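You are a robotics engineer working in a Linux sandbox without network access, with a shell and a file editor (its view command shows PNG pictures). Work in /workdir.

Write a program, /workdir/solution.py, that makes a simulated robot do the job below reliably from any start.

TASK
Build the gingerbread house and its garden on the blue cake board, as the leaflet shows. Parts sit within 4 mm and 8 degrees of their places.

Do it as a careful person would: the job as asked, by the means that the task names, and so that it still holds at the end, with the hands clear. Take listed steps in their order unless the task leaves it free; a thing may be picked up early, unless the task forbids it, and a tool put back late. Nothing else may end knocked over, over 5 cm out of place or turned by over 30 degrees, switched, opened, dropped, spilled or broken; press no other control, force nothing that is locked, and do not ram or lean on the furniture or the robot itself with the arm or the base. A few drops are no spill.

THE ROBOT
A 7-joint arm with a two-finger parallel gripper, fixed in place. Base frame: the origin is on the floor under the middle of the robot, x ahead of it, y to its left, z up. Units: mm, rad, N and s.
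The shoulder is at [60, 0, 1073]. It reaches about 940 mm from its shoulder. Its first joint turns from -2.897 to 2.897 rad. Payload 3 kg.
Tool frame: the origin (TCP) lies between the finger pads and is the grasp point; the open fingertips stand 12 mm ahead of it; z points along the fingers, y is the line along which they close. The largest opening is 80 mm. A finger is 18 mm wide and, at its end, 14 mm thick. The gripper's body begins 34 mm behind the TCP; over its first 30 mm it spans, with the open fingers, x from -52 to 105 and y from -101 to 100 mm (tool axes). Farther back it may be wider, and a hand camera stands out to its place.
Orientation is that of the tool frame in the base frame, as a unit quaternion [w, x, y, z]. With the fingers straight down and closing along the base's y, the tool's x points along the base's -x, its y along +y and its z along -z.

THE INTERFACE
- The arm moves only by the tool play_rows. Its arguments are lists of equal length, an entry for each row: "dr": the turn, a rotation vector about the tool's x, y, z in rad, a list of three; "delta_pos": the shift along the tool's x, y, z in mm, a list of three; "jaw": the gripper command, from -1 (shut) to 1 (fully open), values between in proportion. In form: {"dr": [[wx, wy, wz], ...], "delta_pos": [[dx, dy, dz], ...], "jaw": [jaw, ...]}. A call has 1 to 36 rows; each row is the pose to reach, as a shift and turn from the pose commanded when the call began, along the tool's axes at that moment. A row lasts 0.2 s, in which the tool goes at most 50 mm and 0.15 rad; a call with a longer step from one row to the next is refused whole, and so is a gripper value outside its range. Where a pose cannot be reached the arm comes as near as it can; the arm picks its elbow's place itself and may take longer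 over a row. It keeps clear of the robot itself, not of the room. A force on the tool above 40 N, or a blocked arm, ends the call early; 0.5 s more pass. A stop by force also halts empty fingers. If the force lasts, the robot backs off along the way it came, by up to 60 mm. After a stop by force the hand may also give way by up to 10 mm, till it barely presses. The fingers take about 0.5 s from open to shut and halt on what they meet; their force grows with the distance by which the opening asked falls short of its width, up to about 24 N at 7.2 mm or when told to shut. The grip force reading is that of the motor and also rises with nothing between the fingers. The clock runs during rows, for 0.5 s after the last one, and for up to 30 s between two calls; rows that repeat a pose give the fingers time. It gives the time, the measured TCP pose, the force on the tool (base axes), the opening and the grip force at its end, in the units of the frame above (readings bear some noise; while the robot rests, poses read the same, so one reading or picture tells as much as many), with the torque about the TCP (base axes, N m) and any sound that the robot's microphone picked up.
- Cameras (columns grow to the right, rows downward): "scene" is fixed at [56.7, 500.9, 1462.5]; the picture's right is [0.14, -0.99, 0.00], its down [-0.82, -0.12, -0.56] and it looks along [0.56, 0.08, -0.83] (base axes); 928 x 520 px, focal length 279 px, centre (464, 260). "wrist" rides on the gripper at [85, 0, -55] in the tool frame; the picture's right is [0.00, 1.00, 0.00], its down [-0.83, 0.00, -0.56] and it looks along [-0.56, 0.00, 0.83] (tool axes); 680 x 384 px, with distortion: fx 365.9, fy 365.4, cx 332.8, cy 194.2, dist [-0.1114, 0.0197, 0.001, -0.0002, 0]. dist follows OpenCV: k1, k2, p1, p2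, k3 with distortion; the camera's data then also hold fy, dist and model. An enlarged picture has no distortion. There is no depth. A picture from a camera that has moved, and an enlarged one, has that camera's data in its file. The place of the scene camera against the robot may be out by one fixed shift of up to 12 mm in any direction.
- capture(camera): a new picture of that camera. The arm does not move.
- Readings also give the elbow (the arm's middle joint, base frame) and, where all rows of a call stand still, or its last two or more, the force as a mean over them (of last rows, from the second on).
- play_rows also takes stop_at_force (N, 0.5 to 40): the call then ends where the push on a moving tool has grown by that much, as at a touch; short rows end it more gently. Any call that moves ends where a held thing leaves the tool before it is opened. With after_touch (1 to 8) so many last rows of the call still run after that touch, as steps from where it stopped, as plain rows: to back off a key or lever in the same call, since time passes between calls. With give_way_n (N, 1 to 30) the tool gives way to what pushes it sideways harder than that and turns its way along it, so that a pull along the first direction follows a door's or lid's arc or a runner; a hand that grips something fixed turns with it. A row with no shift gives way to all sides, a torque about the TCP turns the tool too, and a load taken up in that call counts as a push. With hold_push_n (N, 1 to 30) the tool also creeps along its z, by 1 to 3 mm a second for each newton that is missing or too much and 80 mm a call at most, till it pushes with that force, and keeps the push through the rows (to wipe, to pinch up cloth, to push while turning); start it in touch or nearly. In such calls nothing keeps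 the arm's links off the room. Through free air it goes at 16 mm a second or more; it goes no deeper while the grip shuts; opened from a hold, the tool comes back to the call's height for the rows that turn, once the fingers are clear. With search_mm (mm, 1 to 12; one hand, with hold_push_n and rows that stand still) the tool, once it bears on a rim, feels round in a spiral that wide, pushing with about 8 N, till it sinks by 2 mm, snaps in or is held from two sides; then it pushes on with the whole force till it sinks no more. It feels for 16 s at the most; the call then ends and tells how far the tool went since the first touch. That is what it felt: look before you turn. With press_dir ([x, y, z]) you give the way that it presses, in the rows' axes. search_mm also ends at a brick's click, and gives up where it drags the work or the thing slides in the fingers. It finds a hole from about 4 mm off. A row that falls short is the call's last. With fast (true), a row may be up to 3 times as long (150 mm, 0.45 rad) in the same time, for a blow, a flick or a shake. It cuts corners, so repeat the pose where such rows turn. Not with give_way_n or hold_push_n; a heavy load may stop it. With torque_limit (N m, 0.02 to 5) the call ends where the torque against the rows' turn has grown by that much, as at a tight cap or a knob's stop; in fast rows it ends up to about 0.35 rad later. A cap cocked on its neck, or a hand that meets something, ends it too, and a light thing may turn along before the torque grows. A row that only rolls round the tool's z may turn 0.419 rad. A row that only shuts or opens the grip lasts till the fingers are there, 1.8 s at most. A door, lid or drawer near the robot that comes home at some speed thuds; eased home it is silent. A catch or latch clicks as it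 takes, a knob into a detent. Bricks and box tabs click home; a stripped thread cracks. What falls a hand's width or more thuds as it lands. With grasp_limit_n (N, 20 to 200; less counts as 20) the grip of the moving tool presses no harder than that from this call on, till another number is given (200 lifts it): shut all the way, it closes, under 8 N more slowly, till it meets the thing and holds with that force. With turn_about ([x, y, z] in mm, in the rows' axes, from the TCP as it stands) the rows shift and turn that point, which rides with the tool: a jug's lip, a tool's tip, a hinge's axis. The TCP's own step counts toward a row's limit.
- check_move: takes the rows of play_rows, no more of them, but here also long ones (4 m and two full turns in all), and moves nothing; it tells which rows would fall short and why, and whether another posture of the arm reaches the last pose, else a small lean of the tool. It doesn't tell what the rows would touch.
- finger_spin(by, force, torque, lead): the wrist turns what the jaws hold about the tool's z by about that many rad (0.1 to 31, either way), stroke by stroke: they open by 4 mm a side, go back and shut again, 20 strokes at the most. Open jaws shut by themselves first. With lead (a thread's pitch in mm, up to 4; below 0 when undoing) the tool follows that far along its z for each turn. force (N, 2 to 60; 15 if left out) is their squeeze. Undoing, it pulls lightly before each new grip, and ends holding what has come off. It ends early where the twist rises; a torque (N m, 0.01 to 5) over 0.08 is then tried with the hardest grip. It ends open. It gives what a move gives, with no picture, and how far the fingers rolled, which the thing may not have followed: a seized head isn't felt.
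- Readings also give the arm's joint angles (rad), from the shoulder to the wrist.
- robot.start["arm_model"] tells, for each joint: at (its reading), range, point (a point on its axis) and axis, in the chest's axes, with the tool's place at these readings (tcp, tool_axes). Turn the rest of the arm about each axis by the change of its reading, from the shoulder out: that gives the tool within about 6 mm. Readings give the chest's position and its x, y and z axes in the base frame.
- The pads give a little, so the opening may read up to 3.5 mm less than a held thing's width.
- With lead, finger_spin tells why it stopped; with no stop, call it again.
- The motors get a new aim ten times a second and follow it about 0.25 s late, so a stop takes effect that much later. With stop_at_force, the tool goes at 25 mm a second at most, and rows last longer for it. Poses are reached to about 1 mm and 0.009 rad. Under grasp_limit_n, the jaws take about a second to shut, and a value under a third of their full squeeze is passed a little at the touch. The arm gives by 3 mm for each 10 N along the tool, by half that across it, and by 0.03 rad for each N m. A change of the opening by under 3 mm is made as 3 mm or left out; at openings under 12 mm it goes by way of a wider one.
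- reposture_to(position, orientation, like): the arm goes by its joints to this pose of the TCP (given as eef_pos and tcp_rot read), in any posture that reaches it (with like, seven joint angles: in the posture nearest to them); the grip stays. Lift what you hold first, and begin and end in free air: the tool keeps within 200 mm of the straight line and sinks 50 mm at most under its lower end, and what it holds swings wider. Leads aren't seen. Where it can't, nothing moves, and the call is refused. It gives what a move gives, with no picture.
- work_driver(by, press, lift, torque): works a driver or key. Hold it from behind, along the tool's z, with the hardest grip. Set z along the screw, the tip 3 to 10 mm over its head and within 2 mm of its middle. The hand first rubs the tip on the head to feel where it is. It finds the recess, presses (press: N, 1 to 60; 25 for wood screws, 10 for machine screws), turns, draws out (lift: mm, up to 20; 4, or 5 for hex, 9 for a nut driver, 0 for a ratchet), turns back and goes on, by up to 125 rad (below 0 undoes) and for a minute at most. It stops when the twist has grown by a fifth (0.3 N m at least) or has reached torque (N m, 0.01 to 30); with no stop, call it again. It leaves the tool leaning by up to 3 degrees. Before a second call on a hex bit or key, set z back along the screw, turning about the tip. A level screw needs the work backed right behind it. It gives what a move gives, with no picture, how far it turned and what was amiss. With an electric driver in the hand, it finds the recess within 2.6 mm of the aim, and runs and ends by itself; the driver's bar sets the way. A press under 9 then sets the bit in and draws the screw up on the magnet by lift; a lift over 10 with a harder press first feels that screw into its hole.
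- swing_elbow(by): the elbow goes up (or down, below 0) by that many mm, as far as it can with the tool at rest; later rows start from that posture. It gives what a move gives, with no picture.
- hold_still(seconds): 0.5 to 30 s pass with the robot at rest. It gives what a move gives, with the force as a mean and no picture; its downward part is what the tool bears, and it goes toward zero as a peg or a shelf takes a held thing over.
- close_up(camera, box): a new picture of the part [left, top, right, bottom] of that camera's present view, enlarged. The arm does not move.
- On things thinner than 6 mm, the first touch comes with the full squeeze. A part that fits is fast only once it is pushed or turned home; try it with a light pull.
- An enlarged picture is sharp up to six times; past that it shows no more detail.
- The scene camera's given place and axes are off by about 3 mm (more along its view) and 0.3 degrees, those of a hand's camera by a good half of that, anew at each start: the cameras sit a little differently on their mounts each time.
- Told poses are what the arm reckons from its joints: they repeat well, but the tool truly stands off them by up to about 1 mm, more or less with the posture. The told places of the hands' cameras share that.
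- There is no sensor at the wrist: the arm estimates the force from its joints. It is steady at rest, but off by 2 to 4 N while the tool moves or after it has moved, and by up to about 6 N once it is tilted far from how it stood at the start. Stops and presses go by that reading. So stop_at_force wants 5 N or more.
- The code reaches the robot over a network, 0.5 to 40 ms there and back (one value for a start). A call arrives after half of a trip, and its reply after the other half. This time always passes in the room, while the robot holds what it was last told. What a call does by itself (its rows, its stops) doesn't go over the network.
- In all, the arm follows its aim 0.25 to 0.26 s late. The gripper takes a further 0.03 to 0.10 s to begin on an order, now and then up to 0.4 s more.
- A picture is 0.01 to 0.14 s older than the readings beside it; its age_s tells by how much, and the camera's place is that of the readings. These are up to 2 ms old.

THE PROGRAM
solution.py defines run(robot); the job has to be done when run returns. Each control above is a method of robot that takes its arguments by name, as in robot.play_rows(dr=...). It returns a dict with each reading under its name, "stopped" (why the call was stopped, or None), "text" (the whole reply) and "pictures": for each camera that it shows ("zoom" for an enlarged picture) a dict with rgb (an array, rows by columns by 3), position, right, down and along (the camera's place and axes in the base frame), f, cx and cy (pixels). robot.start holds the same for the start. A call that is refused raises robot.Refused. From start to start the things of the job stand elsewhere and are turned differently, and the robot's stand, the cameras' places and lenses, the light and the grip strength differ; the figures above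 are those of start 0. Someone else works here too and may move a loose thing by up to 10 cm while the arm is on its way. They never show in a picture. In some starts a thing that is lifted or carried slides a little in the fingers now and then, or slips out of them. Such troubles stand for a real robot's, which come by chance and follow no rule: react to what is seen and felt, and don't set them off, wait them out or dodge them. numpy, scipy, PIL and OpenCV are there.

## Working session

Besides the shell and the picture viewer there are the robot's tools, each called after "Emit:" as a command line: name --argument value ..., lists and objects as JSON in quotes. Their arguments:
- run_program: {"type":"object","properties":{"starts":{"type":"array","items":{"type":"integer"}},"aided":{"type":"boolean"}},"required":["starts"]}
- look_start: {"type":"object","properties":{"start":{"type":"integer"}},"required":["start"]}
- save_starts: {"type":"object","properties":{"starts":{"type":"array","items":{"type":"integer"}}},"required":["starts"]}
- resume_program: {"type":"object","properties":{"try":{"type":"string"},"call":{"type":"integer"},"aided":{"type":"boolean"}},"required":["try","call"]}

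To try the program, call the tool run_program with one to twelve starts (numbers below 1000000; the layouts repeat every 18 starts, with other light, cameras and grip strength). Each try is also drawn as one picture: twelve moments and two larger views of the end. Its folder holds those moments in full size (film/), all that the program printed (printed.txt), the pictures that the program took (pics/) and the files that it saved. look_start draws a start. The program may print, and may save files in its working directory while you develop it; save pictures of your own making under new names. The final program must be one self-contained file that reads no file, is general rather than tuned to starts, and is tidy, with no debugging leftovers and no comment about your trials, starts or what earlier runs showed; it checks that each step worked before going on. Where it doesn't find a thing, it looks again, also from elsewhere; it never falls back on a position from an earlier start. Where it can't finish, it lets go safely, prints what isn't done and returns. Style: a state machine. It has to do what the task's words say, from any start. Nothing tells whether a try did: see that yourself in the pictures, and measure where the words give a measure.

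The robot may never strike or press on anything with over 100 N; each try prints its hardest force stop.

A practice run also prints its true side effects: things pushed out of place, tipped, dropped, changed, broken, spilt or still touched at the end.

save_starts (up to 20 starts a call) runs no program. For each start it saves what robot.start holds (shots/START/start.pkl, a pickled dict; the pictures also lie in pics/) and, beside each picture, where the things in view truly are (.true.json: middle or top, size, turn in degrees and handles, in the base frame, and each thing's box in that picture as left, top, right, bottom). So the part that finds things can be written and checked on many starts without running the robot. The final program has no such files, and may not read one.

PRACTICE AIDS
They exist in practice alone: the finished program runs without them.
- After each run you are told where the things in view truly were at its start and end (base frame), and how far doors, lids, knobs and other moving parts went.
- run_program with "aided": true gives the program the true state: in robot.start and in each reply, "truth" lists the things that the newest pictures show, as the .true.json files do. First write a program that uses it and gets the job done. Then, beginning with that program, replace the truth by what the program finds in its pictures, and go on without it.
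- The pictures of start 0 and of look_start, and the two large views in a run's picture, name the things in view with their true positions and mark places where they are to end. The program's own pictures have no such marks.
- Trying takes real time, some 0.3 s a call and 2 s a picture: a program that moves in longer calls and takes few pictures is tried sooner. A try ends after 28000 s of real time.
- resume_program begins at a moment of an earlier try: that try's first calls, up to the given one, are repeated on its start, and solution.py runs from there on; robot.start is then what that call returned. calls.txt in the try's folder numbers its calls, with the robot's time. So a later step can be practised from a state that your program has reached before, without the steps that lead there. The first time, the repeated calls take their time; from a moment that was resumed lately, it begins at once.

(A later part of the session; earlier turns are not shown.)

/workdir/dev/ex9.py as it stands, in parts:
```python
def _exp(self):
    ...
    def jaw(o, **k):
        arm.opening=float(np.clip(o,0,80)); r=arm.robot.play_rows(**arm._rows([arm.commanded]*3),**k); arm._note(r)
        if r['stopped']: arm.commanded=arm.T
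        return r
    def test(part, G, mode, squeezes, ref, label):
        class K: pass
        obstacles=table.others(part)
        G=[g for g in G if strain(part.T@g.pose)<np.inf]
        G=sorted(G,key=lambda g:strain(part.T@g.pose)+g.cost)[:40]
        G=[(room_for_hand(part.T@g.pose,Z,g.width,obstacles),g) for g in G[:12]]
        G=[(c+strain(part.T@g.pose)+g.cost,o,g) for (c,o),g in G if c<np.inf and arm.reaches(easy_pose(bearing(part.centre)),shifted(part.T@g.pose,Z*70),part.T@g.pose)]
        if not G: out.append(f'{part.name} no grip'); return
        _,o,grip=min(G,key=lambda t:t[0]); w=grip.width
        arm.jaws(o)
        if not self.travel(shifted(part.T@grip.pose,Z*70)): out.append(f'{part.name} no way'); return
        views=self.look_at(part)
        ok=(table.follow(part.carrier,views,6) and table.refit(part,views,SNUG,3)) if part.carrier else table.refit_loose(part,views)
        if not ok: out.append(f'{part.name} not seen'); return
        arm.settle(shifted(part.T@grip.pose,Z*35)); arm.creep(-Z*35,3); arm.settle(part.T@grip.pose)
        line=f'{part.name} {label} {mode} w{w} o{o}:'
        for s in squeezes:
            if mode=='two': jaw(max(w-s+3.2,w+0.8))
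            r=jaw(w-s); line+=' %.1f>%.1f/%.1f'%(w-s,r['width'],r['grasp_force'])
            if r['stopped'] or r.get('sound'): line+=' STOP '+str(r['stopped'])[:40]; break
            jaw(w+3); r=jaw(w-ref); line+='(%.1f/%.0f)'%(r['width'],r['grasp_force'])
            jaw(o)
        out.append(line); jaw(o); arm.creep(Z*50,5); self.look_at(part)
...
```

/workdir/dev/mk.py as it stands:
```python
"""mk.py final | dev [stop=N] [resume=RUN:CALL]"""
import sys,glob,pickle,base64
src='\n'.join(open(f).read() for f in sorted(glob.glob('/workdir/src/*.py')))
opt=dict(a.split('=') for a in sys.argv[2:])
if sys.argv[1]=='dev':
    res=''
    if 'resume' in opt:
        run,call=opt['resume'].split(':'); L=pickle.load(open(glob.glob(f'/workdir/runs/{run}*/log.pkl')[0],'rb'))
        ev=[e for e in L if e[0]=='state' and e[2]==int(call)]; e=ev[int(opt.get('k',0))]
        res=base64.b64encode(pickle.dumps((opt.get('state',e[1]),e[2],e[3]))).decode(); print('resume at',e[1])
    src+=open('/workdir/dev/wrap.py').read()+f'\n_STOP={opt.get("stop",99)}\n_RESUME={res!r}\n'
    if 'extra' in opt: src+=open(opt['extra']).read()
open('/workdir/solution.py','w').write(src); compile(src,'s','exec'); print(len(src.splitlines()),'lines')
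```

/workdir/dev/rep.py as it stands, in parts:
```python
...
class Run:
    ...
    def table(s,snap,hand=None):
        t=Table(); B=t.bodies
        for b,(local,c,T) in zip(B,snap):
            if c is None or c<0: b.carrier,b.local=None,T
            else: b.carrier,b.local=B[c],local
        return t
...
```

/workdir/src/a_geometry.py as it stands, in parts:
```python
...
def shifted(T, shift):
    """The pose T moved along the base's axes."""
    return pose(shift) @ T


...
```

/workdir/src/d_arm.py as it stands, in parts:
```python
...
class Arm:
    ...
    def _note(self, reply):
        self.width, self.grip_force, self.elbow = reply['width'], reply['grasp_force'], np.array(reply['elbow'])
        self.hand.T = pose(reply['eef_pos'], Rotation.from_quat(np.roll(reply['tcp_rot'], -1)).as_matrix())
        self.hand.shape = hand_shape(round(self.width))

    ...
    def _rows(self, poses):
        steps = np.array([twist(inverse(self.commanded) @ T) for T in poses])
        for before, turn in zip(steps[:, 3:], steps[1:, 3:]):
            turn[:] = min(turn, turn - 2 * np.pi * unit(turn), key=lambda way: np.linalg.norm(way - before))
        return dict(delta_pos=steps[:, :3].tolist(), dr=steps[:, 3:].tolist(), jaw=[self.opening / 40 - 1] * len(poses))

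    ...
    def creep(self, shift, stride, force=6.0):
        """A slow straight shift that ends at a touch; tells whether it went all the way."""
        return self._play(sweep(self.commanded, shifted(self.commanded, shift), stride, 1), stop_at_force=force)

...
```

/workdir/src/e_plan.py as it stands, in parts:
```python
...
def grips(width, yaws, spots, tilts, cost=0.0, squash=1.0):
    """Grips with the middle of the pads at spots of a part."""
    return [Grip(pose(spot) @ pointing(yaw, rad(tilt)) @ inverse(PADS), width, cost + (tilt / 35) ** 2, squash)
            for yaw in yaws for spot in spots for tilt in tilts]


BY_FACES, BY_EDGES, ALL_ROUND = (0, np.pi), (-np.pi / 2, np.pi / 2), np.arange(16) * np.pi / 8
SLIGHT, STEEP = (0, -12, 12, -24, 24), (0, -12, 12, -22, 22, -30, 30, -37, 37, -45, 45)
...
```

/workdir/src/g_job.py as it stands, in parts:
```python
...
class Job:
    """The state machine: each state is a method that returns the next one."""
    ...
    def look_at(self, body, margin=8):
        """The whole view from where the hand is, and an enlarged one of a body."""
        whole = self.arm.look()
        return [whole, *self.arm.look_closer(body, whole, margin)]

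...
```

```bash
cd /workdir; for s in 1 2 3 5; do echo "== $s"; sed -e 's/([^)]*)//g' runs/022_start$s/squeeze.txt | sed -e 's/\.0\b//g' | cut -c1-330; done; grep -n "stopped" runs/022_start3/trace.txt | cut -c1-200
```

```text
== 1
variant 1
fence edges two w60 o74: 59.7>60/0.3 59.3>60/3.4 58.9>60/3.3 58.5>58.1/0 58.1>58.1/0 57.7>58.1/0 57.3>57/0 56.9>57/0.1 56.5>56.2/0.1 56.1>56.2/0 55.7>56.2/0 55.3>55.1/0
fence edges direct w60 o74: 59.7>60/0 59.3>60/3.2 58.9>58.9/0.1 58.5>58.1/0.1 58.1>58.1/0.1 57.7>58.1/0.1 57.3>57/0.3 56.9>57/0 56.5>55.9/0 56.1>55.9/0.1 55.7>55.9/0 55.3>55.1/0.1
candy stick  two w12 o26: 11>12.2/3.1 10.4>12.2/8.1 9.8>12.2/7.9 9.2>12.2/15.2 8.6>12.2/15.4 8>12.2/15.5 7.4>12.2/15.8 6.8>12.2/23.1 6.2>12.2/23.6 5.6>12.2/31.5 5>12.2/31.2 4.4>12.2/31 3.8>12.2/31.4 3.2>12.2/31.7
candy stick  direct w12 o26: 11>11.8/2.6 10.4>11.8/3.9 9.8>11.8/9.5 9.2>11.8/9 8.6>11.8/17.5 8>11.8/16.8 7.4>11.8/17.3 6.8>11.8/17.5 6.2>11.8/25 5.6>11.8/24.9 5>11.8/32.5 4.4>11.8/32.8 3.8>11.8/32.3 3.2>11.8/33
orange gumdrop  two w19.5 o33.5: 18.5>19/1 18.1>18.6/2.9 17.7>18.6/4.3 17.3>18.6/4 16.9>18.2/6.3 16.5>18.2/5.4 16.1>14.8/32.7 15.7>16.7/2.6 15.3>16.3/4.6 14.9>16.3/6.5 14.5>16/7.5 14.1>16/7.8 13.7>16/8.1 13.3>16/11 12.9>15.6/11.7
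purple gumdrop  direct w19.5 o33.5: 18.5>17.9/7.6 18.1>18.6/3.7 17.7>18.6/3.9 17.3>18.6/4 16.9>18.2/6.6 16.5>18.2/6 16.1>16.3/2.8 STOP stopped in row 3: the held thing left th
yellow gumdrop  direct w19.5 o33.5: 18.5>18.6/0.6 18.1>17.9/8.1 17.7>18.2/3.3 17.3>14.8/36.8 STOP stopped in row 3: the held thing left th
roof edges two w25 o39: 25>27/11.1 24.5>25.5/4.9 24>25.5/5.4 23.5>25.1/6.7 23>24.7/9.1 22.5>23.9/5.3 22>23.6/7.4 21.5>23.6/8.5 21>23.6/9.9 20.5>22.4/9.3 20>22.4/9.3 19.5>22/12.5 19>22/13.5 18.5>22/14.7 18>22/17.5 17.5>22/18.9
roof not seen
chimney  direct w26 o40: 24.5>25.8/7.8 23.9>25.8/7.6 23.3>25.8/12.1 22.7>25.8/15.7 22.1>25.8/15 21.5>25.8/19.7 20.9>20.1/0 STOP stopped in row 3: the held thing left th
door  direct w29.5 o43.5: 28>29.6/6.6 27.4>29.6/7.5 26.8>29.6/11.1 26.2>29.3/15.1 25.6>29.3/15.7 25>29.3/18.9 24.4>29.3/23.4 23.8>29.3/23.1 23.2>29.3/23.3 22.6>28.9/31.4 22>28.9/30.4 21.4>28.9/38.1 20.8>28.9/32.1
pale tree  two w33.5 o47.5: 32>33.4/6.4 31.4>33.4/7.4 30.8>33.1/9.7 30.2>33.1/11.3 29.6>33.1/14.2 29>32.7/18.1 28.4>33.1/18.4 27.8>32.3/22.2 27.2>32.3/22.9 26.6>32.3/23.2 26>32.3/27 25.4>32.3/30.9 24.8>32.3/38.1
pale tree  direct w33.5 o47.5: 32>33.4/4.4 31.4>33.4/6.9 30.8>33.1/10.9 30.2>33.1/11.6 29.6>33.1/13.8 29>32.7/14.9 28.4>32.7/18.4 27.8>32.7/19.3 27.2>32.7/22.9 26.6>32.3/23 26>32.3/27.1 25.4>32.7/31.2 24.8>32.7/38.5
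wall  two w7 o21: 5>4.9/27.8 STOP stopped in row 3: the held thing left th
wall  direct w7 o21: 5>4.9/28.1 STOP stopped in row 3: the held thing left th
== 2
variant 0
fence no grip
fence no grip
candy stick  two w12 o26: 11>11.9/2.5 10.4>11.9/4.6 9.8>11.9/8.6 9.2>11.9/8.4 8.6>11.9/12.4 8>11.9/12.6 7.4>11.9/17.1 6.8>11.9/16.7 6.2>11.9/20.9 5.6>11.9/20.6 5>11.9/16.7 4.4>11.9/16.9 3.8>11.9/16.5 3.2>11.9/17.1
candy stick  direct w12 o26: 11>11.6/1.4 10.4>11.6/9.5 9.8>11.6/9.3 9.2>11.6/9.8 8.6>11.6/8.9 8>11.6/13.8 7.4>11.6/14 6.8>11.6/17.9 6.2>11.6/9 5.6>11.6/13.4 5>11.6/13.4 4.4>11.6/13.8 3.8>11.6/17.7 3.2>11.6/17.6
orange gumdrop  two w19.5 o28.5: 18.5>18.2/3.8 18.1>18.2/1.2 17.7>18.2/1.9 17.3>16.2/18.5 STOP stopped in row 3: the held thing left th
purple gumdrop  direct w19.5 o28.5: 18.5>18.8/1 18.1>16.8/17.6 17.7>18.5/1.6 17.3>18.2/3.1 16.9>17.8/4.9 16.5>17.8/5.2 16.1>17.8/5.7 15.7>17.5/8 15.3>17.5/8.6 14.9>17.5/9.6 14.5>17.5/10.5 14.1>17.2/12.1 13.7>17.2/12.4 13.3>17.2/12.2 12.9>17.2/12.8
yellow gumdrop  direct w19.5 o33.5: 18.5>19.1/0.4 18.1>16.8/17.8 17.7>18.5/1.4 17.3>18.2/2.7 16.9>17.8/4.5 16.5>17.8/4.8 16.1>17.8/7 15.7>17.5/7.4 15.3>17.5/9 14.9>17.2/10.5 14.5>17.5/10.3 14.1>17.2/13.1 13.7>17.2/12.4 13.3>17.2/11.8 12.9>17.2/13.3
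roof faces two w28 o42: 26.5>28.4/7.5 25.9>28.1/7.6 25.3>28.1/9.9 24.7>27.7/10.9 24.1>27.7/11.7 23.5>27.4/12.3 22.9>27.4/13.2 22.3>27.1/16.6 21.7>27.1/17 21.1>26.1/19 20.5>26.1/17.3 19.9>26.1/18.2 19.3>26.1/18.8
roof faces direct w28 o42: 26.5>28.4/8.5 25.9>28.4/8.6 25.3>28.1/10.4 24.7>28.1/11.2 24.1>28.1/12.4 23.5>28.1/12.9 22.9>27.4/18.9 22.3>27.4/18.8 21.7>27.4/18.8 21.1>27.4/19.4 20.5>27.4/19.5 19.9>27.4/19.8 19.3>27.7/17.4
chimney  two w26 o40: 24.5>26.1/4.6 23.9>26.1/6.4 23.3>26.1/8.6 22.7>26.1/10.1 22.1>26.1/12.5 21.5>26.1/14.7 20.9>26.1/18.8 20.3>26.1/21.2 19.7>26.1/21.2 19.1>26.1/21.4 18.5>26.1/21 17.9>26.1/21.3 17.3>26.1/18.8
door  two w29.5 o43.5: 28>29.7/6.4 27.4>29.7/8.1 26.8>29.4/10.2 26.2>29.4/12.1 25.6>29.4/12.5 25>29.4/12.6 24.4>29/18.1 23.8>29/20.1 23.2>29/20.3 22.6>29/19.9 22>29/20.8 21.4>29/19.9 20.8>29/18.5
pale tree  two w33.5 o47.5: 32>33.7/4 31.4>33.3/7.2 30.8>33.3/9.4 30.2>33/10.8 29.6>33/11.8 29>33/12.4 28.4>32.7/16.1 27.8>32.7/19.5 27.2>32.7/19.8 26.6>32.7/20.4 26>32.7/21 25.4>32.7/20.3 24.8>32.7/17.1
pale tree  direct w33.5 o47.5: 32>33.3/4 31.4>33.3/6.2 30.8>33/8.3 30.2>33/10.1 29.6>33/12.7 29>32.7/14.2 28.4>32.7/12.9 27.8>32.7/16.4 27.2>32.7/20.5 26.6>32.7/20.4 26>32.7/20.3 25.4>32.7/20.5 24.8>32.7/17.3
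wall  two w7 o21: 5>6.6/18.9 4>6.6/19.8 3>6.6/18.5 2>6.6/19.3 1>6.6/21 0>6.6/20.9
wall  direct w7 o21: 5>6.6/18.5 4>6.6/10.1 3>6.6/19.2 2>6.6/18.9 1>6.6/20.7 0>6.3/20.8
== 3
variant 0
fence no grip
fence no grip
candy stick  two w12 o26: 11>12.1/9.1 10.4>12.1/4.6 9.8>12.1/9.3 9.2>12.1/9.8 8.6>12.1/14.2 8>12.1/14.7 7.4>12.1/19.2 6.8>12.1/19 6.2>12.1/23.9 5.6>12.1/24.1 5>12.1/18.5 4.4>12.1/19.5 3.8>12.1/19 3.2>12.1/19.4
candy stick  direct w12 o26: 11>11.5/1.5 10.4>11.5/11.7 9.8>11.5/10.3 9.2>11.5/11 8.6>11.5/10.7 8>11.5/15.4 7.4>11.5/15.6 6.8>11.5/20.5 6.2>11.5/24.4 5.6>11.5/15.2 5>11.5/15.8 4.4>11.5/15.2 3.8>11.5/19.7 3.2>11.5/20.2
orange gumdrop  two w19.5 o33.5: 18.5>18.7/0.5 18.1>17.8/4.7 17.7>18.4/2.1 17.3>15.8/23.8 STOP stopped in row 3: the held thing left th
purple gumdrop  direct w19.5 o33.5: 18.5>18.9/0.1 18.1>17.6/4.5 17.7>18.2/2.2 17.3>15.7/20.1 STOP stopped in row 3: the held thing left th
yellow gumdrop  direct w19.5 o33.5: 18.5>20.5/4.2 18.1>18.5/1.8 17.7>18/1.8 17.3>15.8/21 STOP stopped in row 2: the held thing left th
roof faces two w28 o42: 26.5>28.3/8.6 25.9>28.1/8.9 25.3>27.7/8.5 24.7>27.5/11 24.1>27.4/13.2 23.5>27.2/13.3 22.9>27.2/14.9 22.3>26.8/18.6 21.7>26.3/22 21.1>26.1/20.1 20.5>26.1/19.8 19.9>25.9/20.2 19.3>25.9/20.7
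roof faces direct w28 o42: 26.5>28.3/9.8 25.9>28.3/9.9 25.3>28.1/11.9 24.7>28.1/12.7 24.1>27.9/13.6 23.5>27.7/14.3 22.9>27.4/21.7 22.3>27.2/21.6 21.7>27.2/22.9 21.1>27/22.3 20.5>26.8/22.4 19.9>26.8/22.6 19.3>26.6/22.8
chimney  two w26 o40: 24.5>25.9/7.2 23.9>25.9/7 23.3>25.9/9.2 22.7>25.9/12.3 22.1>25.9/14.4 21.5>25.9/17 20.9>18/0.1 STOP stopped in row 2: the force on the tool 
door  two w29.5 o43.5: 28>29.5/6.8 27.4>29.5/8.8 26.8>29.3/11.5 26.2>29.3/14.2 25.6>29.3/14.3 25>29.3/14.8 24.4>29.2/20.5 23.8>29/22.9 23.2>29/22.8 22.6>29/23.5 22>29/23.4 21.4>29/23.5 20.8>29.2/20
pale tree  two w33.5 o47.5: 32>33.5/4 31.4>33.1/8.7 30.8>33.1/11.4 30.2>33.1/13 29.6>32.8/12.2 29>32.8/13.2 28.4>32.6/14.5 27.8>32.6/18.8 27.2>27/0 STOP stopped in row 2: the held thing left th
pale tree  direct w33.5 o47.5: 32>33.1/6.5 31.4>33.1/7.1 30.8>33.1/9.1 30.2>32.9/11.5 29.6>32.9/13.7 29>32.9/14.1 28.4>32.8/18.8 27.8>32.8/20.9 27.2>27.2/0 STOP stopped in row 3: the held thing left th
wall  two w7 o21: 5>6.1/20.2 4>5.9/22.5 3>5.9/12.4 2>5.9/14.4 1>5.8/24.2 0>5.8/23.9
wall  direct w7 o21: 5>6.7/7.1 4>5.9/7.7 3>5.8/12.6 2>5.8/14.9 1>5.8/24.2 0>5.8/24.8
== 5
variant 1
fence edges two w60 o74: 59.7>60.1/0.5 59.3>60.1/4.3 58.9>60.1/4.7 58.5>58/0.1 58.1>58/0 57.7>58/0 57.3>56.9/0 56.9>56.9/0 56.5>56/0 56.1>56/0.1 55.7>56/0 55.3>55/0.1
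fence edges direct w60 o74: 59.7>60.1/0 59.3>60.1/5.1 58.9>60.1/4.2 58.5>58/0 58.1>58/0.1 57.7>58/0 57.3>56.9/0.1 56.9>56.9/0 56.5>56/0.1 56.1>56/0.1 55.7>56/0.1 55.3>55/0
candy stick  two w12 o26: 11>12/18.4 10.4>12/9.2 9.8>12/9.4 9.2>12/18.4 8.6>12/18.4 8>12/18.4 7.4>12/26.6 6.8>12/26.7 6.2>12/27.2 5.6>12/36.4 5>12/36.2 4.4>12/36.5 3.8>12/36.1 3.2>12/36.3
candy stick  direct w12 o26: 11>11.6/2.7 10.4>11.6/4.7 9.8>11.6/10.8 9.2>11.6/11.1 8.6>11.6/19.7 8>11.6/20 7.4>11.6/20.3 6.8>11.6/19.4 6.2>11.6/28.8 5.6>11.6/28.9 5>11.6/37.8 4.4>11.6/38.2 3.8>11.6/38 3.2>11.6/37.8
orange gumdrop  two w19.5 o33.5: 18.5>18.9/1.3 18.1>17.4/7.5 17.7>18.2/3.3 17.3>18.2/2.9 16.9>17.7/5.8 16.5>17.7/6.2 16.1>17.7/6.5 15.7>17.4/8.9 15.3>17.3/8.1 14.9>17.2/12.1 14.5>17.2/11.6 14.1>16.9/12.9 13.7>16.6/15.5 13.3>16.5/17.9 12.9>16.5/17.3
purple gumdrop  direct w19.5 o33.5: 18.5>18.6/0.4 18.1>17.9/0.1 17.7>17.9/0.1 17.3>16.9/0.6 16.9>17/0.1 16.5>16.5/2 16.1>15.3/8.1 15.7>16.2/3.5 15.3>16.1/4.1 14.9>16/4 14.5>15.6/7.1 14.1>15.1/9.6 13.7>15.6/6.6 13.3>15.3/7.7 12.9>15/11.5
yellow gumdrop  direct w19.5 o28.5: 18.5>17.8/7.8 18.1>17.7/7.7 17.7>18.3/3.6 17.3>17.6/0.2 STOP stopped in row 3: the held thing left th
roof edges two w25 o39: 25>26/4.2 24.5>25.7/5.6 24>25.5/8.2 23.5>25.2/10.9 23>24.4/6.1 22.5>24.3/8.5 22>23.4/6.1 21.5>23.1/7.8 21>22.9/10.9 20.5>22.9/10.4 20>22.6/15.3 19.5>22.6/15.7 19>22.4/19.8 18.5>22.4/20 18>22.4/21.1 17.5>22.1/25
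roof edges direct w25 o39: 25>27.2/10.3 24.5>26.9/14.5 24>27/14 23.5>26.7/19.2 23>26.7/20.2 22.5>26.7/20.2 22>26.5/22.4 21.5>25.1/16.7 21>24.8/20.9 20.5>24.8/21.8 20>24.6/26.6 19.5>24.6/25.5 19>24.4/26.1 18.5>24.2/29.1 18>23.9/30 17.5>23.4/27.4
chimney  direct w26 o40: 24.5>26/7.8 23.9>26/9 23.3>26/13.6 22.7>26/17.7 22.1>21.1/0 STOP stopped in row 3: the held thing left th
door  direct w29.5 o43.5: 28>29.6/7.2 27.4>29.6/9.5 26.8>29.4/13.2 26.2>29.2/17.1 25.6>29.2/17.6 25>29.1/22.6 24.4>29/26.5 23.8>29/26.4 23.2>29/26.5 22.6>28.9/35.8 22>28.9/35.4 21.4>28.6/43.9 20.8>28.9/36.5
pale tree  two w33.5 o47.5: 32>33.1/6.6 31.4>33.3/8.9 30.8>33.1/11.9 30.2>32.8/12.4 29.6>32.8/15.9 29>32.8/20.7 28.4>32.8/22.8 27.8>32.2/26.6 27.2>32.2/26.6 26.6>32.2/26.6 26>32.2/35.5 25.4>32.1/36.1 24.8>32/44.7
pale tree  direct w33.5 o47.5: 32>33.1/4.3 31.4>33.1/8 30.8>33.1/12.5 30.2>33/13.1 29.6>33/16.3 29>32.8/22.1 28.4>32.8/22.4 27.8>32.8/27.1 27.2>32.2/26.2 26.6>32.6/31 26>32.6/35.5 25.4>32.5/39.9 24.8>32.5/37.1
wall  two w7 o21: 5>6.8/8.2 4>5.9/8.7 3>5.3/13.2 2>5.1/18.2 1>4.9/45.2 0>4.9/45.6
wall  direct w7 o21: 5>6.8/6.8 4>6.6/14.4 3>5.6/13.1 2>4.7/15.8 1>4.5/45.2 0>4.5/44.9
197:   #236 play n3 d[0.0, 0.0, 0.0] f[-1.1, 0.1, 0.1] w15.8 g24 stopped in row 3: the held thing left the tool; the commanded pose is now the measured one
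217:   #265 play n3 d[0.0, 0.0, 0.0] f[-0.4, 0.2, -0.1] w15.7 g20 stopped in row 3: the held thing left the tool; the commanded pose is now the measured one
239:   #295 play n3 d[0.0, 0.0, 0.0] f[-2.6, -1.2, 0.4] w15.8 g21 stopped in row 2: the held thing left the tool; the commanded pose is now the measured one
257:   #327 play n3 d[0.0, 0.0, 0.0] f[-1.7, 0.0, 0.0] w27.5 g19 stopped in row 3: the held thing left the tool; the commanded pose is now the measured one
262:   #332 play n3 d[0.0, 0.0, 0.0] f[-1.7, 0.1, -0.3] w27.2 g19 stopped in row 3: the held thing left the tool; the commanded pose is now the measured one
419:   #518 play n3 d[0.0, 0.0, 0.0] f[-2.2, -1.0, 0.5] w18.0 g0 stopped in row 2: the force on the tool passed its limit at 72 N (the readings are from af
549:   #669 play n3 d[0.0, 0.0, 0.0] f[-1.3, -1.6, -0.2] w27.0 g0 stopped in row 2: the held thing left the tool; the commanded pose is now the measured one
592:   #727 play n3 d[0.0, 0.0, 0.0] f[-2.5, -0.8, 0.9] w27.2 g0 stopped in row 3: the held thing left the tool; the commanded pose is now the measured one
```

```bash
cd /workdir/dev; grep -E "gumdrop|wall" ../runs/022_start1/squeeze.txt ../runs/022_start2/squeeze.txt -h | sed -e 's/\.0\b//g' | cut -c1-200; python3 - <<'E'
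import re
s=open('ex9.py').read()
head=s[:s.index("        line=f'{part.name}")]
body='''        line=f'{part.name} {label} w{w} o{o}:'
        rows,limit=mode
        for a in squeezes:
            arm.opening=float(a); r=arm.robot.play_rows(**arm._rows([arm.commanded]*rows),grasp_limit_n=limit); arm._note(r)
            line+=' %g>%.1f/%.0f'%(a,r['width'],r['grasp_force'])
            if r['stopped']: line+='STOP'; arm.commanded=arm.T
            if 'heard' in r['text']: line+='CRASH'; break
            if rows==1:
                r2=jaw(a)
                if abs(r2['grasp_force']-r['grasp_force'])>2.5: line+='(%.1f/%.0f)'%(r2['width'],r2['grasp_force'])
            jaw(o)
        out.append(line); jaw(o,grasp_limit_n=200); arm.creep(Z*50,5); self.look_at(part)
    def of(n): return [p for p in table.parts if n in p.name and p.found]
    for p,m in zip(of('fence'),((1,200),(3,20))):
        test(p,grips(7,BY_FACES,[(0,0,25)],SLIGHT),m,np.repeat([4.5,4,3.5,3,5,5.5,6,2,0],3),0,str(m))
    for p,m in zip(of('gumdrop'),((1,200),(3,20),(1,20))): test(p,[g for g in p.kind.grips if g.cost<0.3],m,np.repeat([14,15,15.5,16,16.5,17,17.5],5),0,str(m))
    for p,m in zip(of('wall'),((1,200),(3,20))): test(p,p.kind.grips,m,np.repeat([2.8,3.5,4,5,0],4),0,str(m))
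    for p in of('chimney'): test(p,[g for g in p.kind.grips if g.width==26],(1,20),np.repeat([24.5,24,23.5,23],4),0,'(1,20)')
    for p in of('pale')[:1]: test(p,p.kind.grips,(1,20),np.repeat([32,31.5,31,30.5],4),0,'(1,20)')
    open('squeeze.txt','w').write('\\n'.join(out)+'\\n')
_choose=Job.choose
def choose(self):
    if len(self.steps)>1: self.steps=[self.steps[5]]
    return _choose(self) if self.open_seats else _exp(self)
Job.choose=choose
'''
open('ex10.py','w').write(head+body)
E
cd ..; python3 dev/mk.py dev extra=dev/ex10.py
```

```text
orange gumdrop  two w19.5 o33.5: 18.5>19/1(18.6/3) 18.1>18.6/2.9(18.6/4) 17.7>18.6/4.3(18.6/4) 17.3>18.6/4(18.6/4) 16.9>18.2/6.3(18.6/2) 16.5>18.2/5.4(18.2/0) 16.1>14.8/32.7(17.9/0) 15.7>16.7/2.6(17.9
purple gumdrop  direct w19.5 o33.5: 18.5>17.9/7.6(18.6/2) 18.1>18.6/3.7(18.6/4) 17.7>18.6/3.9(18.6/4) 17.3>18.6/4(18.6/4) 16.9>18.2/6.6(18.6/3) 16.5>18.2/6(15.6/28) 16.1>16.3/2.8 STOP stopped in row 3
yellow gumdrop  direct w19.5 o33.5: 18.5>18.6/0.6(18.2/2) 18.1>17.9/8.1(18.2/3) 17.7>18.2/3.3(17.9/8) 17.3>14.8/36.8 STOP stopped in row 3: the held thing left th
wall  two w7 o21: 5>4.9/27.8 STOP stopped in row 3: the held thing left th
wall  direct w7 o21: 5>4.9/28.1 STOP stopped in row 3: the held thing left th
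orange gumdrop  two w19.5 o28.5: 18.5>18.2/3.8(16.8/17) 18.1>18.2/1.2(16.5/17) 17.7>18.2/1.9(17.8/5) 17.3>16.2/18.5 STOP stopped in row 3: the held thing left th
purple gumdrop  direct w19.5 o28.5: 18.5>18.8/1(18.5/2) 18.1>16.8/17.6(18.5/1) 17.7>18.5/1.6(17.2/18) 17.3>18.2/3.1(17.2/18) 16.9>17.8/4.9(18.5/2) 16.5>17.8/5.2(18.5/2) 16.1>17.8/5.7(18.5/2) 15.7>17.5
yellow gumdrop  direct w19.5 o33.5: 18.5>19.1/0.4(18.5/1) 18.1>16.8/17.8(18.5/1) 17.7>18.5/1.4(16.8/18) 17.3>18.2/2.7(16.8/18) 16.9>17.8/4.5(18.5/1) 16.5>17.8/4.8(18.5/2) 16.1>17.8/7(18.5/2) 15.7>17.5
wall  two w7 o21: 5>6.6/18.9(6.9/6) 4>6.6/19.8(6.6/18) 3>6.6/18.5(6.6/18) 2>6.6/19.3(6.9/6) 1>6.6/21(6.6/18) 0>6.6/20.9(6.6/18)
wall  direct w7 o21: 5>6.6/18.5(6.6/18) 4>6.6/10.1(6.6/19) 3>6.6/19.2(6.9/6) 2>6.6/18.9(6.9/6) 1>6.6/20.7(6.6/18) 0>6.3/20.8(6.6/4)
1908 lines
```

Emit:
run_program --starts '[1,2,3,5]'

```text
start 1: the program ran to its end; ended at 930 s after 763 calls; force stops 0; side effects: house fence0 broken; house side1 broken; house fence1 broken; house drop purple broken; house drop yellow broken; picture: runs/023_start1/film.png
truly, at the start (base frame, mm): cake board middle [573.0, 422.0, 754.0], turned -43.0 degrees; gingerbread gable middle [399.0, 647.0, 802.0], turned -44.0 degrees; gingerbread wall middle [308.0, 661.0, 779.0], turned -44.0 degrees; gingerbread roof middle [779.0, 256.0, 757.0], turned -52.0 degrees; dark tree biscuit middle [217.0, 601.0, 785.0], turned -44.0 degrees; pale tree biscuit middle [254.0, 640.0, 789.0], turned -44.0 degrees; fence wafer middle [180.0, 563.0, 767.0], turned -44.0 degrees; candy stick middle [339.0, 485.0, 778.0], turned -44.0 degrees; gingerbread gable middle [407.0, 713.0, 802.0], turned -44.0 degrees; gingerbread wall middle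 [389.0, 584.0, 779.0], turned -44.0 degrees; gingerbread roof middle [847.0, 170.0, 757.0], turned -52.0 degrees; dark tree biscuit middle [282.0, 539.0, 785.0], turned -44.0 degrees; pale tree biscuit middle [319.0, 577.0, 789.0], turned -44.0 degrees; fence wafer middle [246.0, 501.0, 767.0], turned -44.0 degrees; candy stick middle [375.0, 524.0, 778.0], turned -44.0 degrees; chocolate door middle [302.0, 447.0, 773.0], turned -44.0 degrees
truly, at the end (base frame, mm): cake board middle [573.0, 422.0, 754.0], turned -43.0 degrees; gingerbread gable middle [399.0, 647.0, 802.0], turned -44.0 degrees; gingerbread wall middle [308.0, 662.0, 779.0], turned -44.0 degrees; gingerbread roof middle [779.0, 256.0, 757.0], turned -52.0 degrees; dark tree biscuit middle [634.0, 331.0, 789.0], turned 47.0 degrees; pale tree biscuit middle [254.0, 640.0, 789.0], turned -44.0 degrees; fence wafer middle [-11879.0, 353.0, -59983.0], turned -44.0 degrees; candy stick middle [339.0, 485.0, 778.0], turned -44.0 degrees; gingerbread gable middle [407.0, 713.0, 802.0], turned -44.0 degrees; gingerbread wall middle [389.0, 585.0, 779.0], turned -44.0 degrees; gingerbread roof middle [847.0, 170.0, 757.0], turned -52.0 degrees; dark tree biscuit middle [478.0, 478.0, 789.0], turned 46.0 degrees; pale tree biscuit middle [319.0, 577.0, 789.0], turned -44.0 degrees; fence wafer middle [-16122.0, 4596.0, -59983.0], turned -44.0 degrees; candy stick middle [375.0, 524.0, 778.0], turned -44.0 degrees; biscuit chimney middle [533.0, 203.0, 763.0], turned 24.0 degrees
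real 1131 s, sim 930 s, calls 763

start 2: the program ran to its end; ended at 888 s after 744 calls; force stops 0; side effects: house fence0 broken; house fence1 broken; picture: runs/023_start2/film.png
truly, at the start (base frame, mm): cake board middle [502.0, 350.0, 754.0], turned -53.0 degrees; gingerbread gable middle [330.0, 578.0, 802.0], turned -48.0 degrees; gingerbread wall middle [239.0, 598.0, 779.0], turned -48.0 degrees; gingerbread roof middle [718.0, 219.0, 757.0], turned -43.0 degrees; dark tree biscuit middle [145.0, 544.0, 785.0], turned -48.0 degrees; pale tree biscuit middle [184.0, 580.0, 789.0], turned -48.0 degrees; fence wafer middle [106.0, 508.0, 767.0], turned -48.0 degrees; candy stick middle [259.0, 420.0, 778.0], turned -48.0 degrees; gingerbread gable middle [342.0, 643.0, 802.0], turned -48.0 degrees; gingerbread wall middle [315.0, 515.0, 779.0], turned -48.0 degrees; gingerbread roof middle [798.0, 144.0, 757.0], turned -43.0 degrees; dark tree biscuit middle [206.0, 478.0, 785.0], turned -48.0 degrees; pale tree biscuit middle [245.0, 513.0, 789.0], turned -48.0 degrees; fence wafer middle [167.0, 442.0, 767.0], turned -48.0 degrees; candy stick middle [298.0, 456.0, 778.0], turned -48.0 degrees; chocolate door middle [219.0, 384.0, 773.0], turned -48.0 degrees
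truly, at the end (base frame, mm): cake board middle [502.0, 350.0, 754.0], turned -53.0 degrees; gingerbread gable middle [330.0, 578.0, 802.0], turned -47.0 degrees; gingerbread wall middle [239.0, 598.0, 779.0], turned -48.0 degrees; gingerbread roof middle [718.0, 219.0, 757.0], turned -43.0 degrees; dark tree biscuit middle [418.0, 420.0, 789.0], turned 37.0 degrees; pale tree biscuit middle [184.0, 580.0, 789.0], turned -47.0 degrees; fence wafer middle [-11950.0, 283.0, -59983.0], turned -48.0 degrees; candy stick middle [259.0, 420.0, 778.0], turned -47.0 degrees; gingerbread gable middle [342.0, 643.0, 802.0], turned -47.0 degrees; gingerbread wall middle [315.0, 516.0, 779.0], turned -47.0 degrees; gingerbread roof middle [798.0, 144.0, 757.0], turned -43.0 degrees; dark tree biscuit middle [547.0, 249.0, 789.0], turned 37.0 degrees; pale tree biscuit middle [245.0, 513.0, 789.0], turned -48.0 degrees; fence wafer middle [-16193.0, 4526.0, -59983.0], turned -48.0 degrees; candy stick middle [298.0, 456.0, 778.0], turned -47.0 degrees; chocolate door middle [219.0, 384.0, 773.0], turned -47.0 degrees
real 1167 s, sim 888 s, calls 744

start 3: the program ran to its end; ended at 882 s after 741 calls; force stops 0; side effects: house fence0 broken; house fence1 broken; picture: runs/023_start3/film.png
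truly, at the start (base frame, mm): cake board middle [477.0, 347.0, 754.0], turned -44.0 degrees; gingerbread gable middle [325.0, 592.0, 802.0], turned -44.0 degrees; gingerbread wall middle [233.0, 607.0, 779.0], turned -44.0 degrees; gingerbread roof middle [706.0, 198.0, 757.0], turned -50.0 degrees; dark tree biscuit middle [142.0, 548.0, 785.0], turned -44.0 degrees; pale tree biscuit middle [179.0, 586.0, 789.0], turned -44.0 degrees; fence wafer middle [105.0, 510.0, 767.0], turned -44.0 degrees; candy stick middle [263.0, 431.0, 778.0], turned -44.0 degrees; gingerbread gable middle [333.0, 658.0, 802.0], turned -44.0 degrees; gingerbread wall middle [314.0, 529.0, 779.0], turned -44.0 degrees; gingerbread roof middle [777.0, 114.0, 757.0], turned -50.0 degrees; dark tree biscuit middle [207.0, 485.0, 785.0], turned -44.0 degrees; pale tree biscuit middle [244.0, 523.0, 789.0], turned -44.0 degrees; fence wafer middle [170.0, 447.0, 767.0], turned -44.0 degrees; candy stick middle [300.0, 469.0, 778.0], turned -44.0 degrees; chocolate door middle [226.0, 393.0, 773.0], turned -44.0 degrees
truly, at the end (base frame, mm): cake board middle [477.0, 347.0, 754.0], turned -44.0 degrees; gingerbread gable middle [325.0, 592.0, 802.0], turned -44.0 degrees; gingerbread wall middle [233.0, 607.0, 779.0], turned -45.0 degrees; gingerbread roof middle [707.0, 198.0, 757.0], turned -50.0 degrees; dark tree biscuit middle [537.0, 255.0, 789.0], turned 46.0 degrees; pale tree biscuit middle [179.0, 586.0, 789.0], turned -44.0 degrees; candy stick middle [263.0, 431.0, 778.0], turned -44.0 degrees; gingerbread gable middle [333.0, 658.0, 802.0], turned -44.0 degrees; gingerbread wall middle [313.0, 530.0, 779.0], turned -44.0 degrees; gingerbread roof middle [777.0, 114.0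, 757.0], turned -50.0 degrees; dark tree biscuit middle [383.0, 403.0, 789.0], turned 46.0 degrees; pale tree biscuit middle [244.0, 523.0, 789.0], turned -44.0 degrees; candy stick middle [300.0, 469.0, 778.0], turned -44.0 degrees; biscuit chimney middle [609.0, 42.0, 767.0], turned -104.0 degrees; gumdrop middle [637.0, 133.0, 755.0], turned -156.0 degrees; gumdrop middle [707.0, 60.0, 755.0], turned 44.0 degrees
real 1127 s, sim 882 s, calls 741

start 5: the program ran to its end; ended at 921 s after 760 calls; force stops 0; side effects: house fence0 broken; house fence1 broken; house drop purple broken; house drop yellow broken; picture: runs/023_start5/film.png
truly, at the start (base frame, mm): cake board middle [506.0, 340.0, 754.0], turned -39.0 degrees; gingerbread gable middle [330.0, 578.0, 802.0], turned -45.0 degrees; gingerbread wall middle [239.0, 594.0, 779.0], turned -45.0 degrees; gingerbread roof middle [710.0, 194.0, 757.0], turned -48.0 degrees; dark tree biscuit middle [147.0, 536.0, 785.0], turned -45.0 degrees; pale tree biscuit middle [185.0, 573.0, 789.0], turned -45.0 degrees; fence wafer middle [110.0, 499.0, 767.0], turned -45.0 degrees; candy stick middle [266.0, 417.0, 778.0], turned -45.0 degrees; gingerbread gable middle [339.0, 643.0, 802.0], turned -45.0 degrees; gingerbread wall middle [318.0, 515.0, 779.0], turned -45.0 degrees; gingerbread roof middle [783.0, 112.0, 757.0], turned -48.0 degrees; dark tree biscuit middle [211.0, 472.0, 785.0], turned -45.0 degrees; pale tree biscuit middle [248.0, 510.0, 789.0], turned -45.0 degrees; fence wafer middle [173.0, 435.0, 767.0], turned -45.0 degrees; candy stick middle [303.0, 455.0, 778.0], turned -45.0 degrees; chocolate door middle [228.0, 380.0, 773.0], turned -45.0 degrees
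truly, at the end (base frame, mm): cake board middle [506.0, 340.0, 754.0], turned -39.0 degrees; gingerbread gable middle [330.0, 578.0, 802.0], turned -45.0 degrees; gingerbread wall middle [240.0, 595.0, 779.0], turned -45.0 degrees; gingerbread roof middle [710.0, 194.0, 757.0], turned -48.0 degrees; dark tree biscuit middle [573.0, 253.0, 789.0], turned 51.0 degrees; pale tree biscuit middle [185.0, 574.0, 789.0], turned -45.0 degrees; fence wafer middle [-11950.0, 283.0, -59983.0], turned -45.0 degrees; candy stick middle [266.0, 417.0, 778.0], turned -45.0 degrees; gingerbread gable middle [340.0, 644.0, 802.0], turned -45.0 degrees; gingerbread wall middle [318.0, 516.0, 779.0], turned -45.0 degrees; gingerbread roof middle [783.0, 112.0, 757.0], turned -48.0 degrees; dark tree biscuit middle [407.0, 389.0, 789.0], turned 51.0 degrees; pale tree biscuit middle [248.0, 510.0, 789.0], turned -45.0 degrees; fence wafer middle [-16193.0, 4526.0, -59983.0], turned -45.0 degrees; candy stick middle [303.0, 455.0, 778.0], turned -45.0 degrees; chocolate door middle [228.0, 380.0, 773.0], turned -45.0 degrees
real 1107 s, sim 921 s, calls 760
```

```bash
cd /workdir; for s in 1 2 3 5; do echo "== $s"; python3 - <<E
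import re,itertools
for l in open('runs/023_start$s/squeeze.txt'):
    if ':' not in l: print(l.strip()); continue
    h,t=l.strip().split(':'); it=[x.split('>') for x in t.split()]
    short=lambda v: v if ('fence' in h or 'STOP' in v or '(' in v) else v.split('/')[1]
    print(h.split(' w')[0] if 'wall' not in h else h[:14],' '.join(a+'>'+','.join(short(v) for _,v in g) for a,g in itertools.groupby(it,key=lambda x:x[0])))
E
done
```

```text
== 1
variant 1
fence (1, 200) 4.5>4.6/0CRASH
fence (3, 20) 4.5>4.2/0CRASH
orange gumdrop (1, 200) 14>15,15,15,15,15 15>12,11,12,12,12 15.5>9,8,11,8,8 16>8,8,7,8,8 16.5>6,7,7,8,17.9/14(17.9/8) 17>6,5,5,4,5 17.5>5,4,4,4,4
purple gumdrop (3, 20) 14>15,15,16,16,15 15>14,13,14,12,14 15.5>10,10,10,10,10 16>11,10,10,10,8 16.5>8,8,8,7,8 17>7,6,5,8,7 17.5>14.4/35STOP,0,0,0,0
yellow gumdrop (1, 20) 14>13,12,14,12,12 15>10,10,9,8,11 15.5>7,10,8,10,8 16>7,7,7,7,7 16.5>8,7,7,8,7 17>17.5/15(14.4/39),0,0,0,0 17.5>0,0,0,0,0
wall (1, 200)  2.8>16,15,15,14 3.5>7,5,4,6 4>0,3,0,3 5>0,0,0,0 0>39,39,39,39
wall (3, 20) w 2.8>11,12,12,12 3.5>4,0,6,4 4>0,4,0,0 5>0,0,0,0 0>19,20,20,20
chimney (1,20) 24.5>4,8,25.8/16(25.8/8),8 24>11,12,12,12 23.5>12,11,12,12 23>12,12,11,12
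pale tree (1,20) 32>5,4,5,5 31.5>8,10,10,10 31>10,10,10,10 30.5>10,10,10,12
== 2
variant 0
fence (1, 200) 4.5>4.3/0CRASH
fence (3, 20) 4.5>4.0/0CRASH
orange gumdrop (1, 200) 14>13,13,13,12,12 15>10,10,10,9,10 15.5>8,9,8,8,8 16>6,6,6,7,8 16.5>6,6,6,6,6 17>3,5,6,5,5 17.5>3,3,15.8/20STOP,1,1
purple gumdrop (3, 20) 14>13,14,12,13,13 15>9,9,9,8,9 15.5>9,9,8,8,8 16>6,7,6,6,7 16.5>5,4,5,6,4 17>5,6,5,5,5 17.5>3,2,3,3,3
yellow gumdrop (1, 20) 14>12,12,13,12,13 15>10,10,10,9,10 15.5>9,8,9,8,9 16>7,8,7,7,8 16.5>7,6,6,6,6 17>5,5,5,5,5 17.5>3,3,2,2,2
wall (1, 200)  2.8>19,19,19,19 3.5>20,10,19,19 4>18,19,19,19 5>19,19,19,19 0>21,21,21,21
wall (3, 20) w 2.8>19,20,19,20 3.5>20,19,10,20 4>18,19,19,19 5>4,19,4,19 0>21,21,22,21
chimney (1,20) 24.5>4,4,4,4 24>6,6,7,6 23.5>8,9,8,8 23>10,10,10,11
pale tree (1,20) 32>5,5,6,6 31.5>6,6,6,6 31>8,8,8,8 30.5>10,10,10,10
== 3
variant 0
fence (1, 200) 4.5>4.1/0CRASH
fence (3, 20) 4.5>4.0/0STOPCRASH
orange gumdrop (1, 200) 14>11,13,12,12,12 15>9,10,11,10,10 15.5>6,8,6,8,8 16>7,7,8,8,8 16.5>6,5,5,6,5 17>4,17.6/2STOP,3,3,15.8/22STOP 17.5>4,1,21,5,2
purple gumdrop (3, 20) 14>11,10,11,10,10 15>8,10,8,8,8 15.5>7,8,8,8,7 16>5,7,6,7,7 16.5>4,5,5,5,5 17>4,4,3,14.8/24STOP,0 17.5>0,0,0,0,0
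yellow gumdrop (1, 20) 14>13,13,11,12,12 15>9,9,9,9,10 15.5>9,9,9,9,9 16>7,7,7,5,7 16.5>5,5,6,5,7 17>4,17.6/9(18.0/4),5,3,17.6/10(15.1/24) 17.5>0,0,0,0,0
wall (1, 200)  2.8>21,14,5.9/24(5.9/12),12 3.5>10,10,9,10 4>5.8/23(5.9/8),8,7,8 5>5,5,5,4 0>24,24,24,24
wall (3, 20) w 2.8>20,12,12,12 3.5>23,10,11,10 4>25,8,8,8 5>5,3,5,5 0>24,23,20,23
chimney (1,20) 24.5>7,7,5,4 24>7,7,7,7 23.5>10,10,10,10 23>12,12,12,12
pale tree (1,20) 32>6,7,6,6 31.5>6,7,5,7 31>8,8,9,9 30.5>11,11,11,11
== 5
variant 1
fence (1, 200) 4.5>4.2/0CRASH
fence (3, 20) 4.5>3.6/0CRASH
orange gumdrop (1, 200) 14>16,17,17,17,17 15>11,12,13,12,12 15.5>10,9,9,9,9 16>9,9,9,9,9 16.5>7,8,6,8,6 17>5,4,5,5,4 17.5>4,4,4,5,5
purple gumdrop (3, 20) 14>16,16,16,16,16 15>12,13,12,12,13 15.5>10,9,10,10,9 16>9,9,9,9,11 16.5>7,10,7,9,9 17>16.5/3STOP,0,0,0,0 17.5>0,0,0,0,0
yellow gumdrop (1, 20) 14>16,15,16,15,16 15>12,13,14,13,13 15.5>8,11,10,10,10 16>9,12,7,8,9 16.5>6,7,5,8,6 17>5,17.7/9(15.9/3),0,0,0 17.5>0,0,0,0,0
wall (1, 200)  2.8>20,18,18,18 3.5>8,12,11,12 4>11,11,11,11 5>3,4.9/44STOP,6,4 0>45,44,45,45
wall (3, 20) w 2.8>18,16,14,13 3.5>8,9,6,6 4>6,8,5,5 5>0,4,0,0 0>18,18,19,18
chimney (1,20) 24.5>6,10,8,9 24>9,8,9,9 23.5>14,13,14,13 23>18,13,18,14
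pale tree (1,20) 32>6,5,4,33.0/18(33.3/5) 31.5>8,9,9,9 31>9,9,9,9 30.5>13,12,12,13
```

```bash
cd /workdir/dev; python3 - <<'E'
s=open('ex9.py').read()
head=s[:s.index("        line=f'{part.name}")].replace("[:40]","[:60]").replace("G[:12]","G[:40]")
body='''        line=f'{part.name} {label} w{w} o{o}:'
        for tag,pre,a,limit in squeezes:
            if pre: jaw(pre,grasp_limit_n=limit)
            if mode=='fly':
                arm.opening=float(a); r=arm.robot.play_rows(**arm._rows([shifted(arm.commanded,Z*0.6*(-1)**len(line))]),grasp_limit_n=limit); arm._note(r)
            else: r=jaw(a,grasp_limit_n=limit)
            line+=' %s>%.1f/%.1f'%(tag,r['width'],r['grasp_force'])
            if r['stopped']: line+='STOP'; arm.commanded=arm.T
            if 'heard' in r['text']: line+='CRASH'; break
            if mode!='fly': jaw(o)
        out.append(line); jaw(o,grasp_limit_n=200); arm.creep(Z*50,5)
    def of(n): return [p for p in table.parts if n in p.name and p.found]
    F=of('fence')
    test(F[0],grips(60,BY_EDGES,[(0,0,23)],SLIGHT),'',[('two62',62.2,59.3,200)]*14+[('lim62',62.2,59.3,20)]*10+[('direct',0,59.3,200)]*10,0,'edges')
    test(F[1],grips(7,BY_FACES,[(-18,0,28),(18,0,28)],STEEP),'',[('two10',10,6.3,200)]*14+[('lim10',10,6.3,20)]*10+[('direct',0,6.3,200)]*10,0,'faces')
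    S=of('stick')[0]
    test(S,S.kind.grips,'',[('full',0,0,200)],0,'')
    D=of('door')[0]
    test(D,D.kind.grips,'fly',[('%g'%a,p,a,200) for a in (28.4,27,25) for p in (80,74,68,60,52,44,36)],0,'')
    open('squeeze.txt','w').write('\\n'.join(out)+'\\n')
Job.choose=_exp
'''
open('ex11.py','w').write(head+body)
E
cat > sq.py <<'E'
import sys,itertools,glob
for f in sorted(glob.glob(f'/workdir/runs/{sys.argv[1]}_*/squeeze.txt')):
    print('==',f.split('/')[3])
    for l in open(f):
        if ':' not in l:
            if 'variant' not in l: print(l.strip())
            continue
        h,t=l.strip().split(':'); it=[x.split('>') for x in t.split()]
        def show(g):
            g=[v for _,v in g]
            if 'door' in h or len(g)<4: return ','.join(g)
            odd=[f'#{i}:{v}' for i,v in enumerate(g) if not v[-1].isdigit()]; ok=[v for v in g if v[-1].isdigit()]
            W=[float(v.split('/')[0]) for v in ok]; N=[float(v.split('/')[1]) for v in ok]
            return f'n{len(ok)} w{min(W):g}-{max(W):g} N'+','.join('%.0f'%n for n in N)+' '+' '.join(odd)
        print(h.split(' w')[0],' '.join(a+'>'+show(g) for a,g in itertools.groupby(it,key=lambda x:x[0])))
E
cd ..; python3 dev/mk.py dev extra=dev/ex11.py
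```

```text
1904 lines
```

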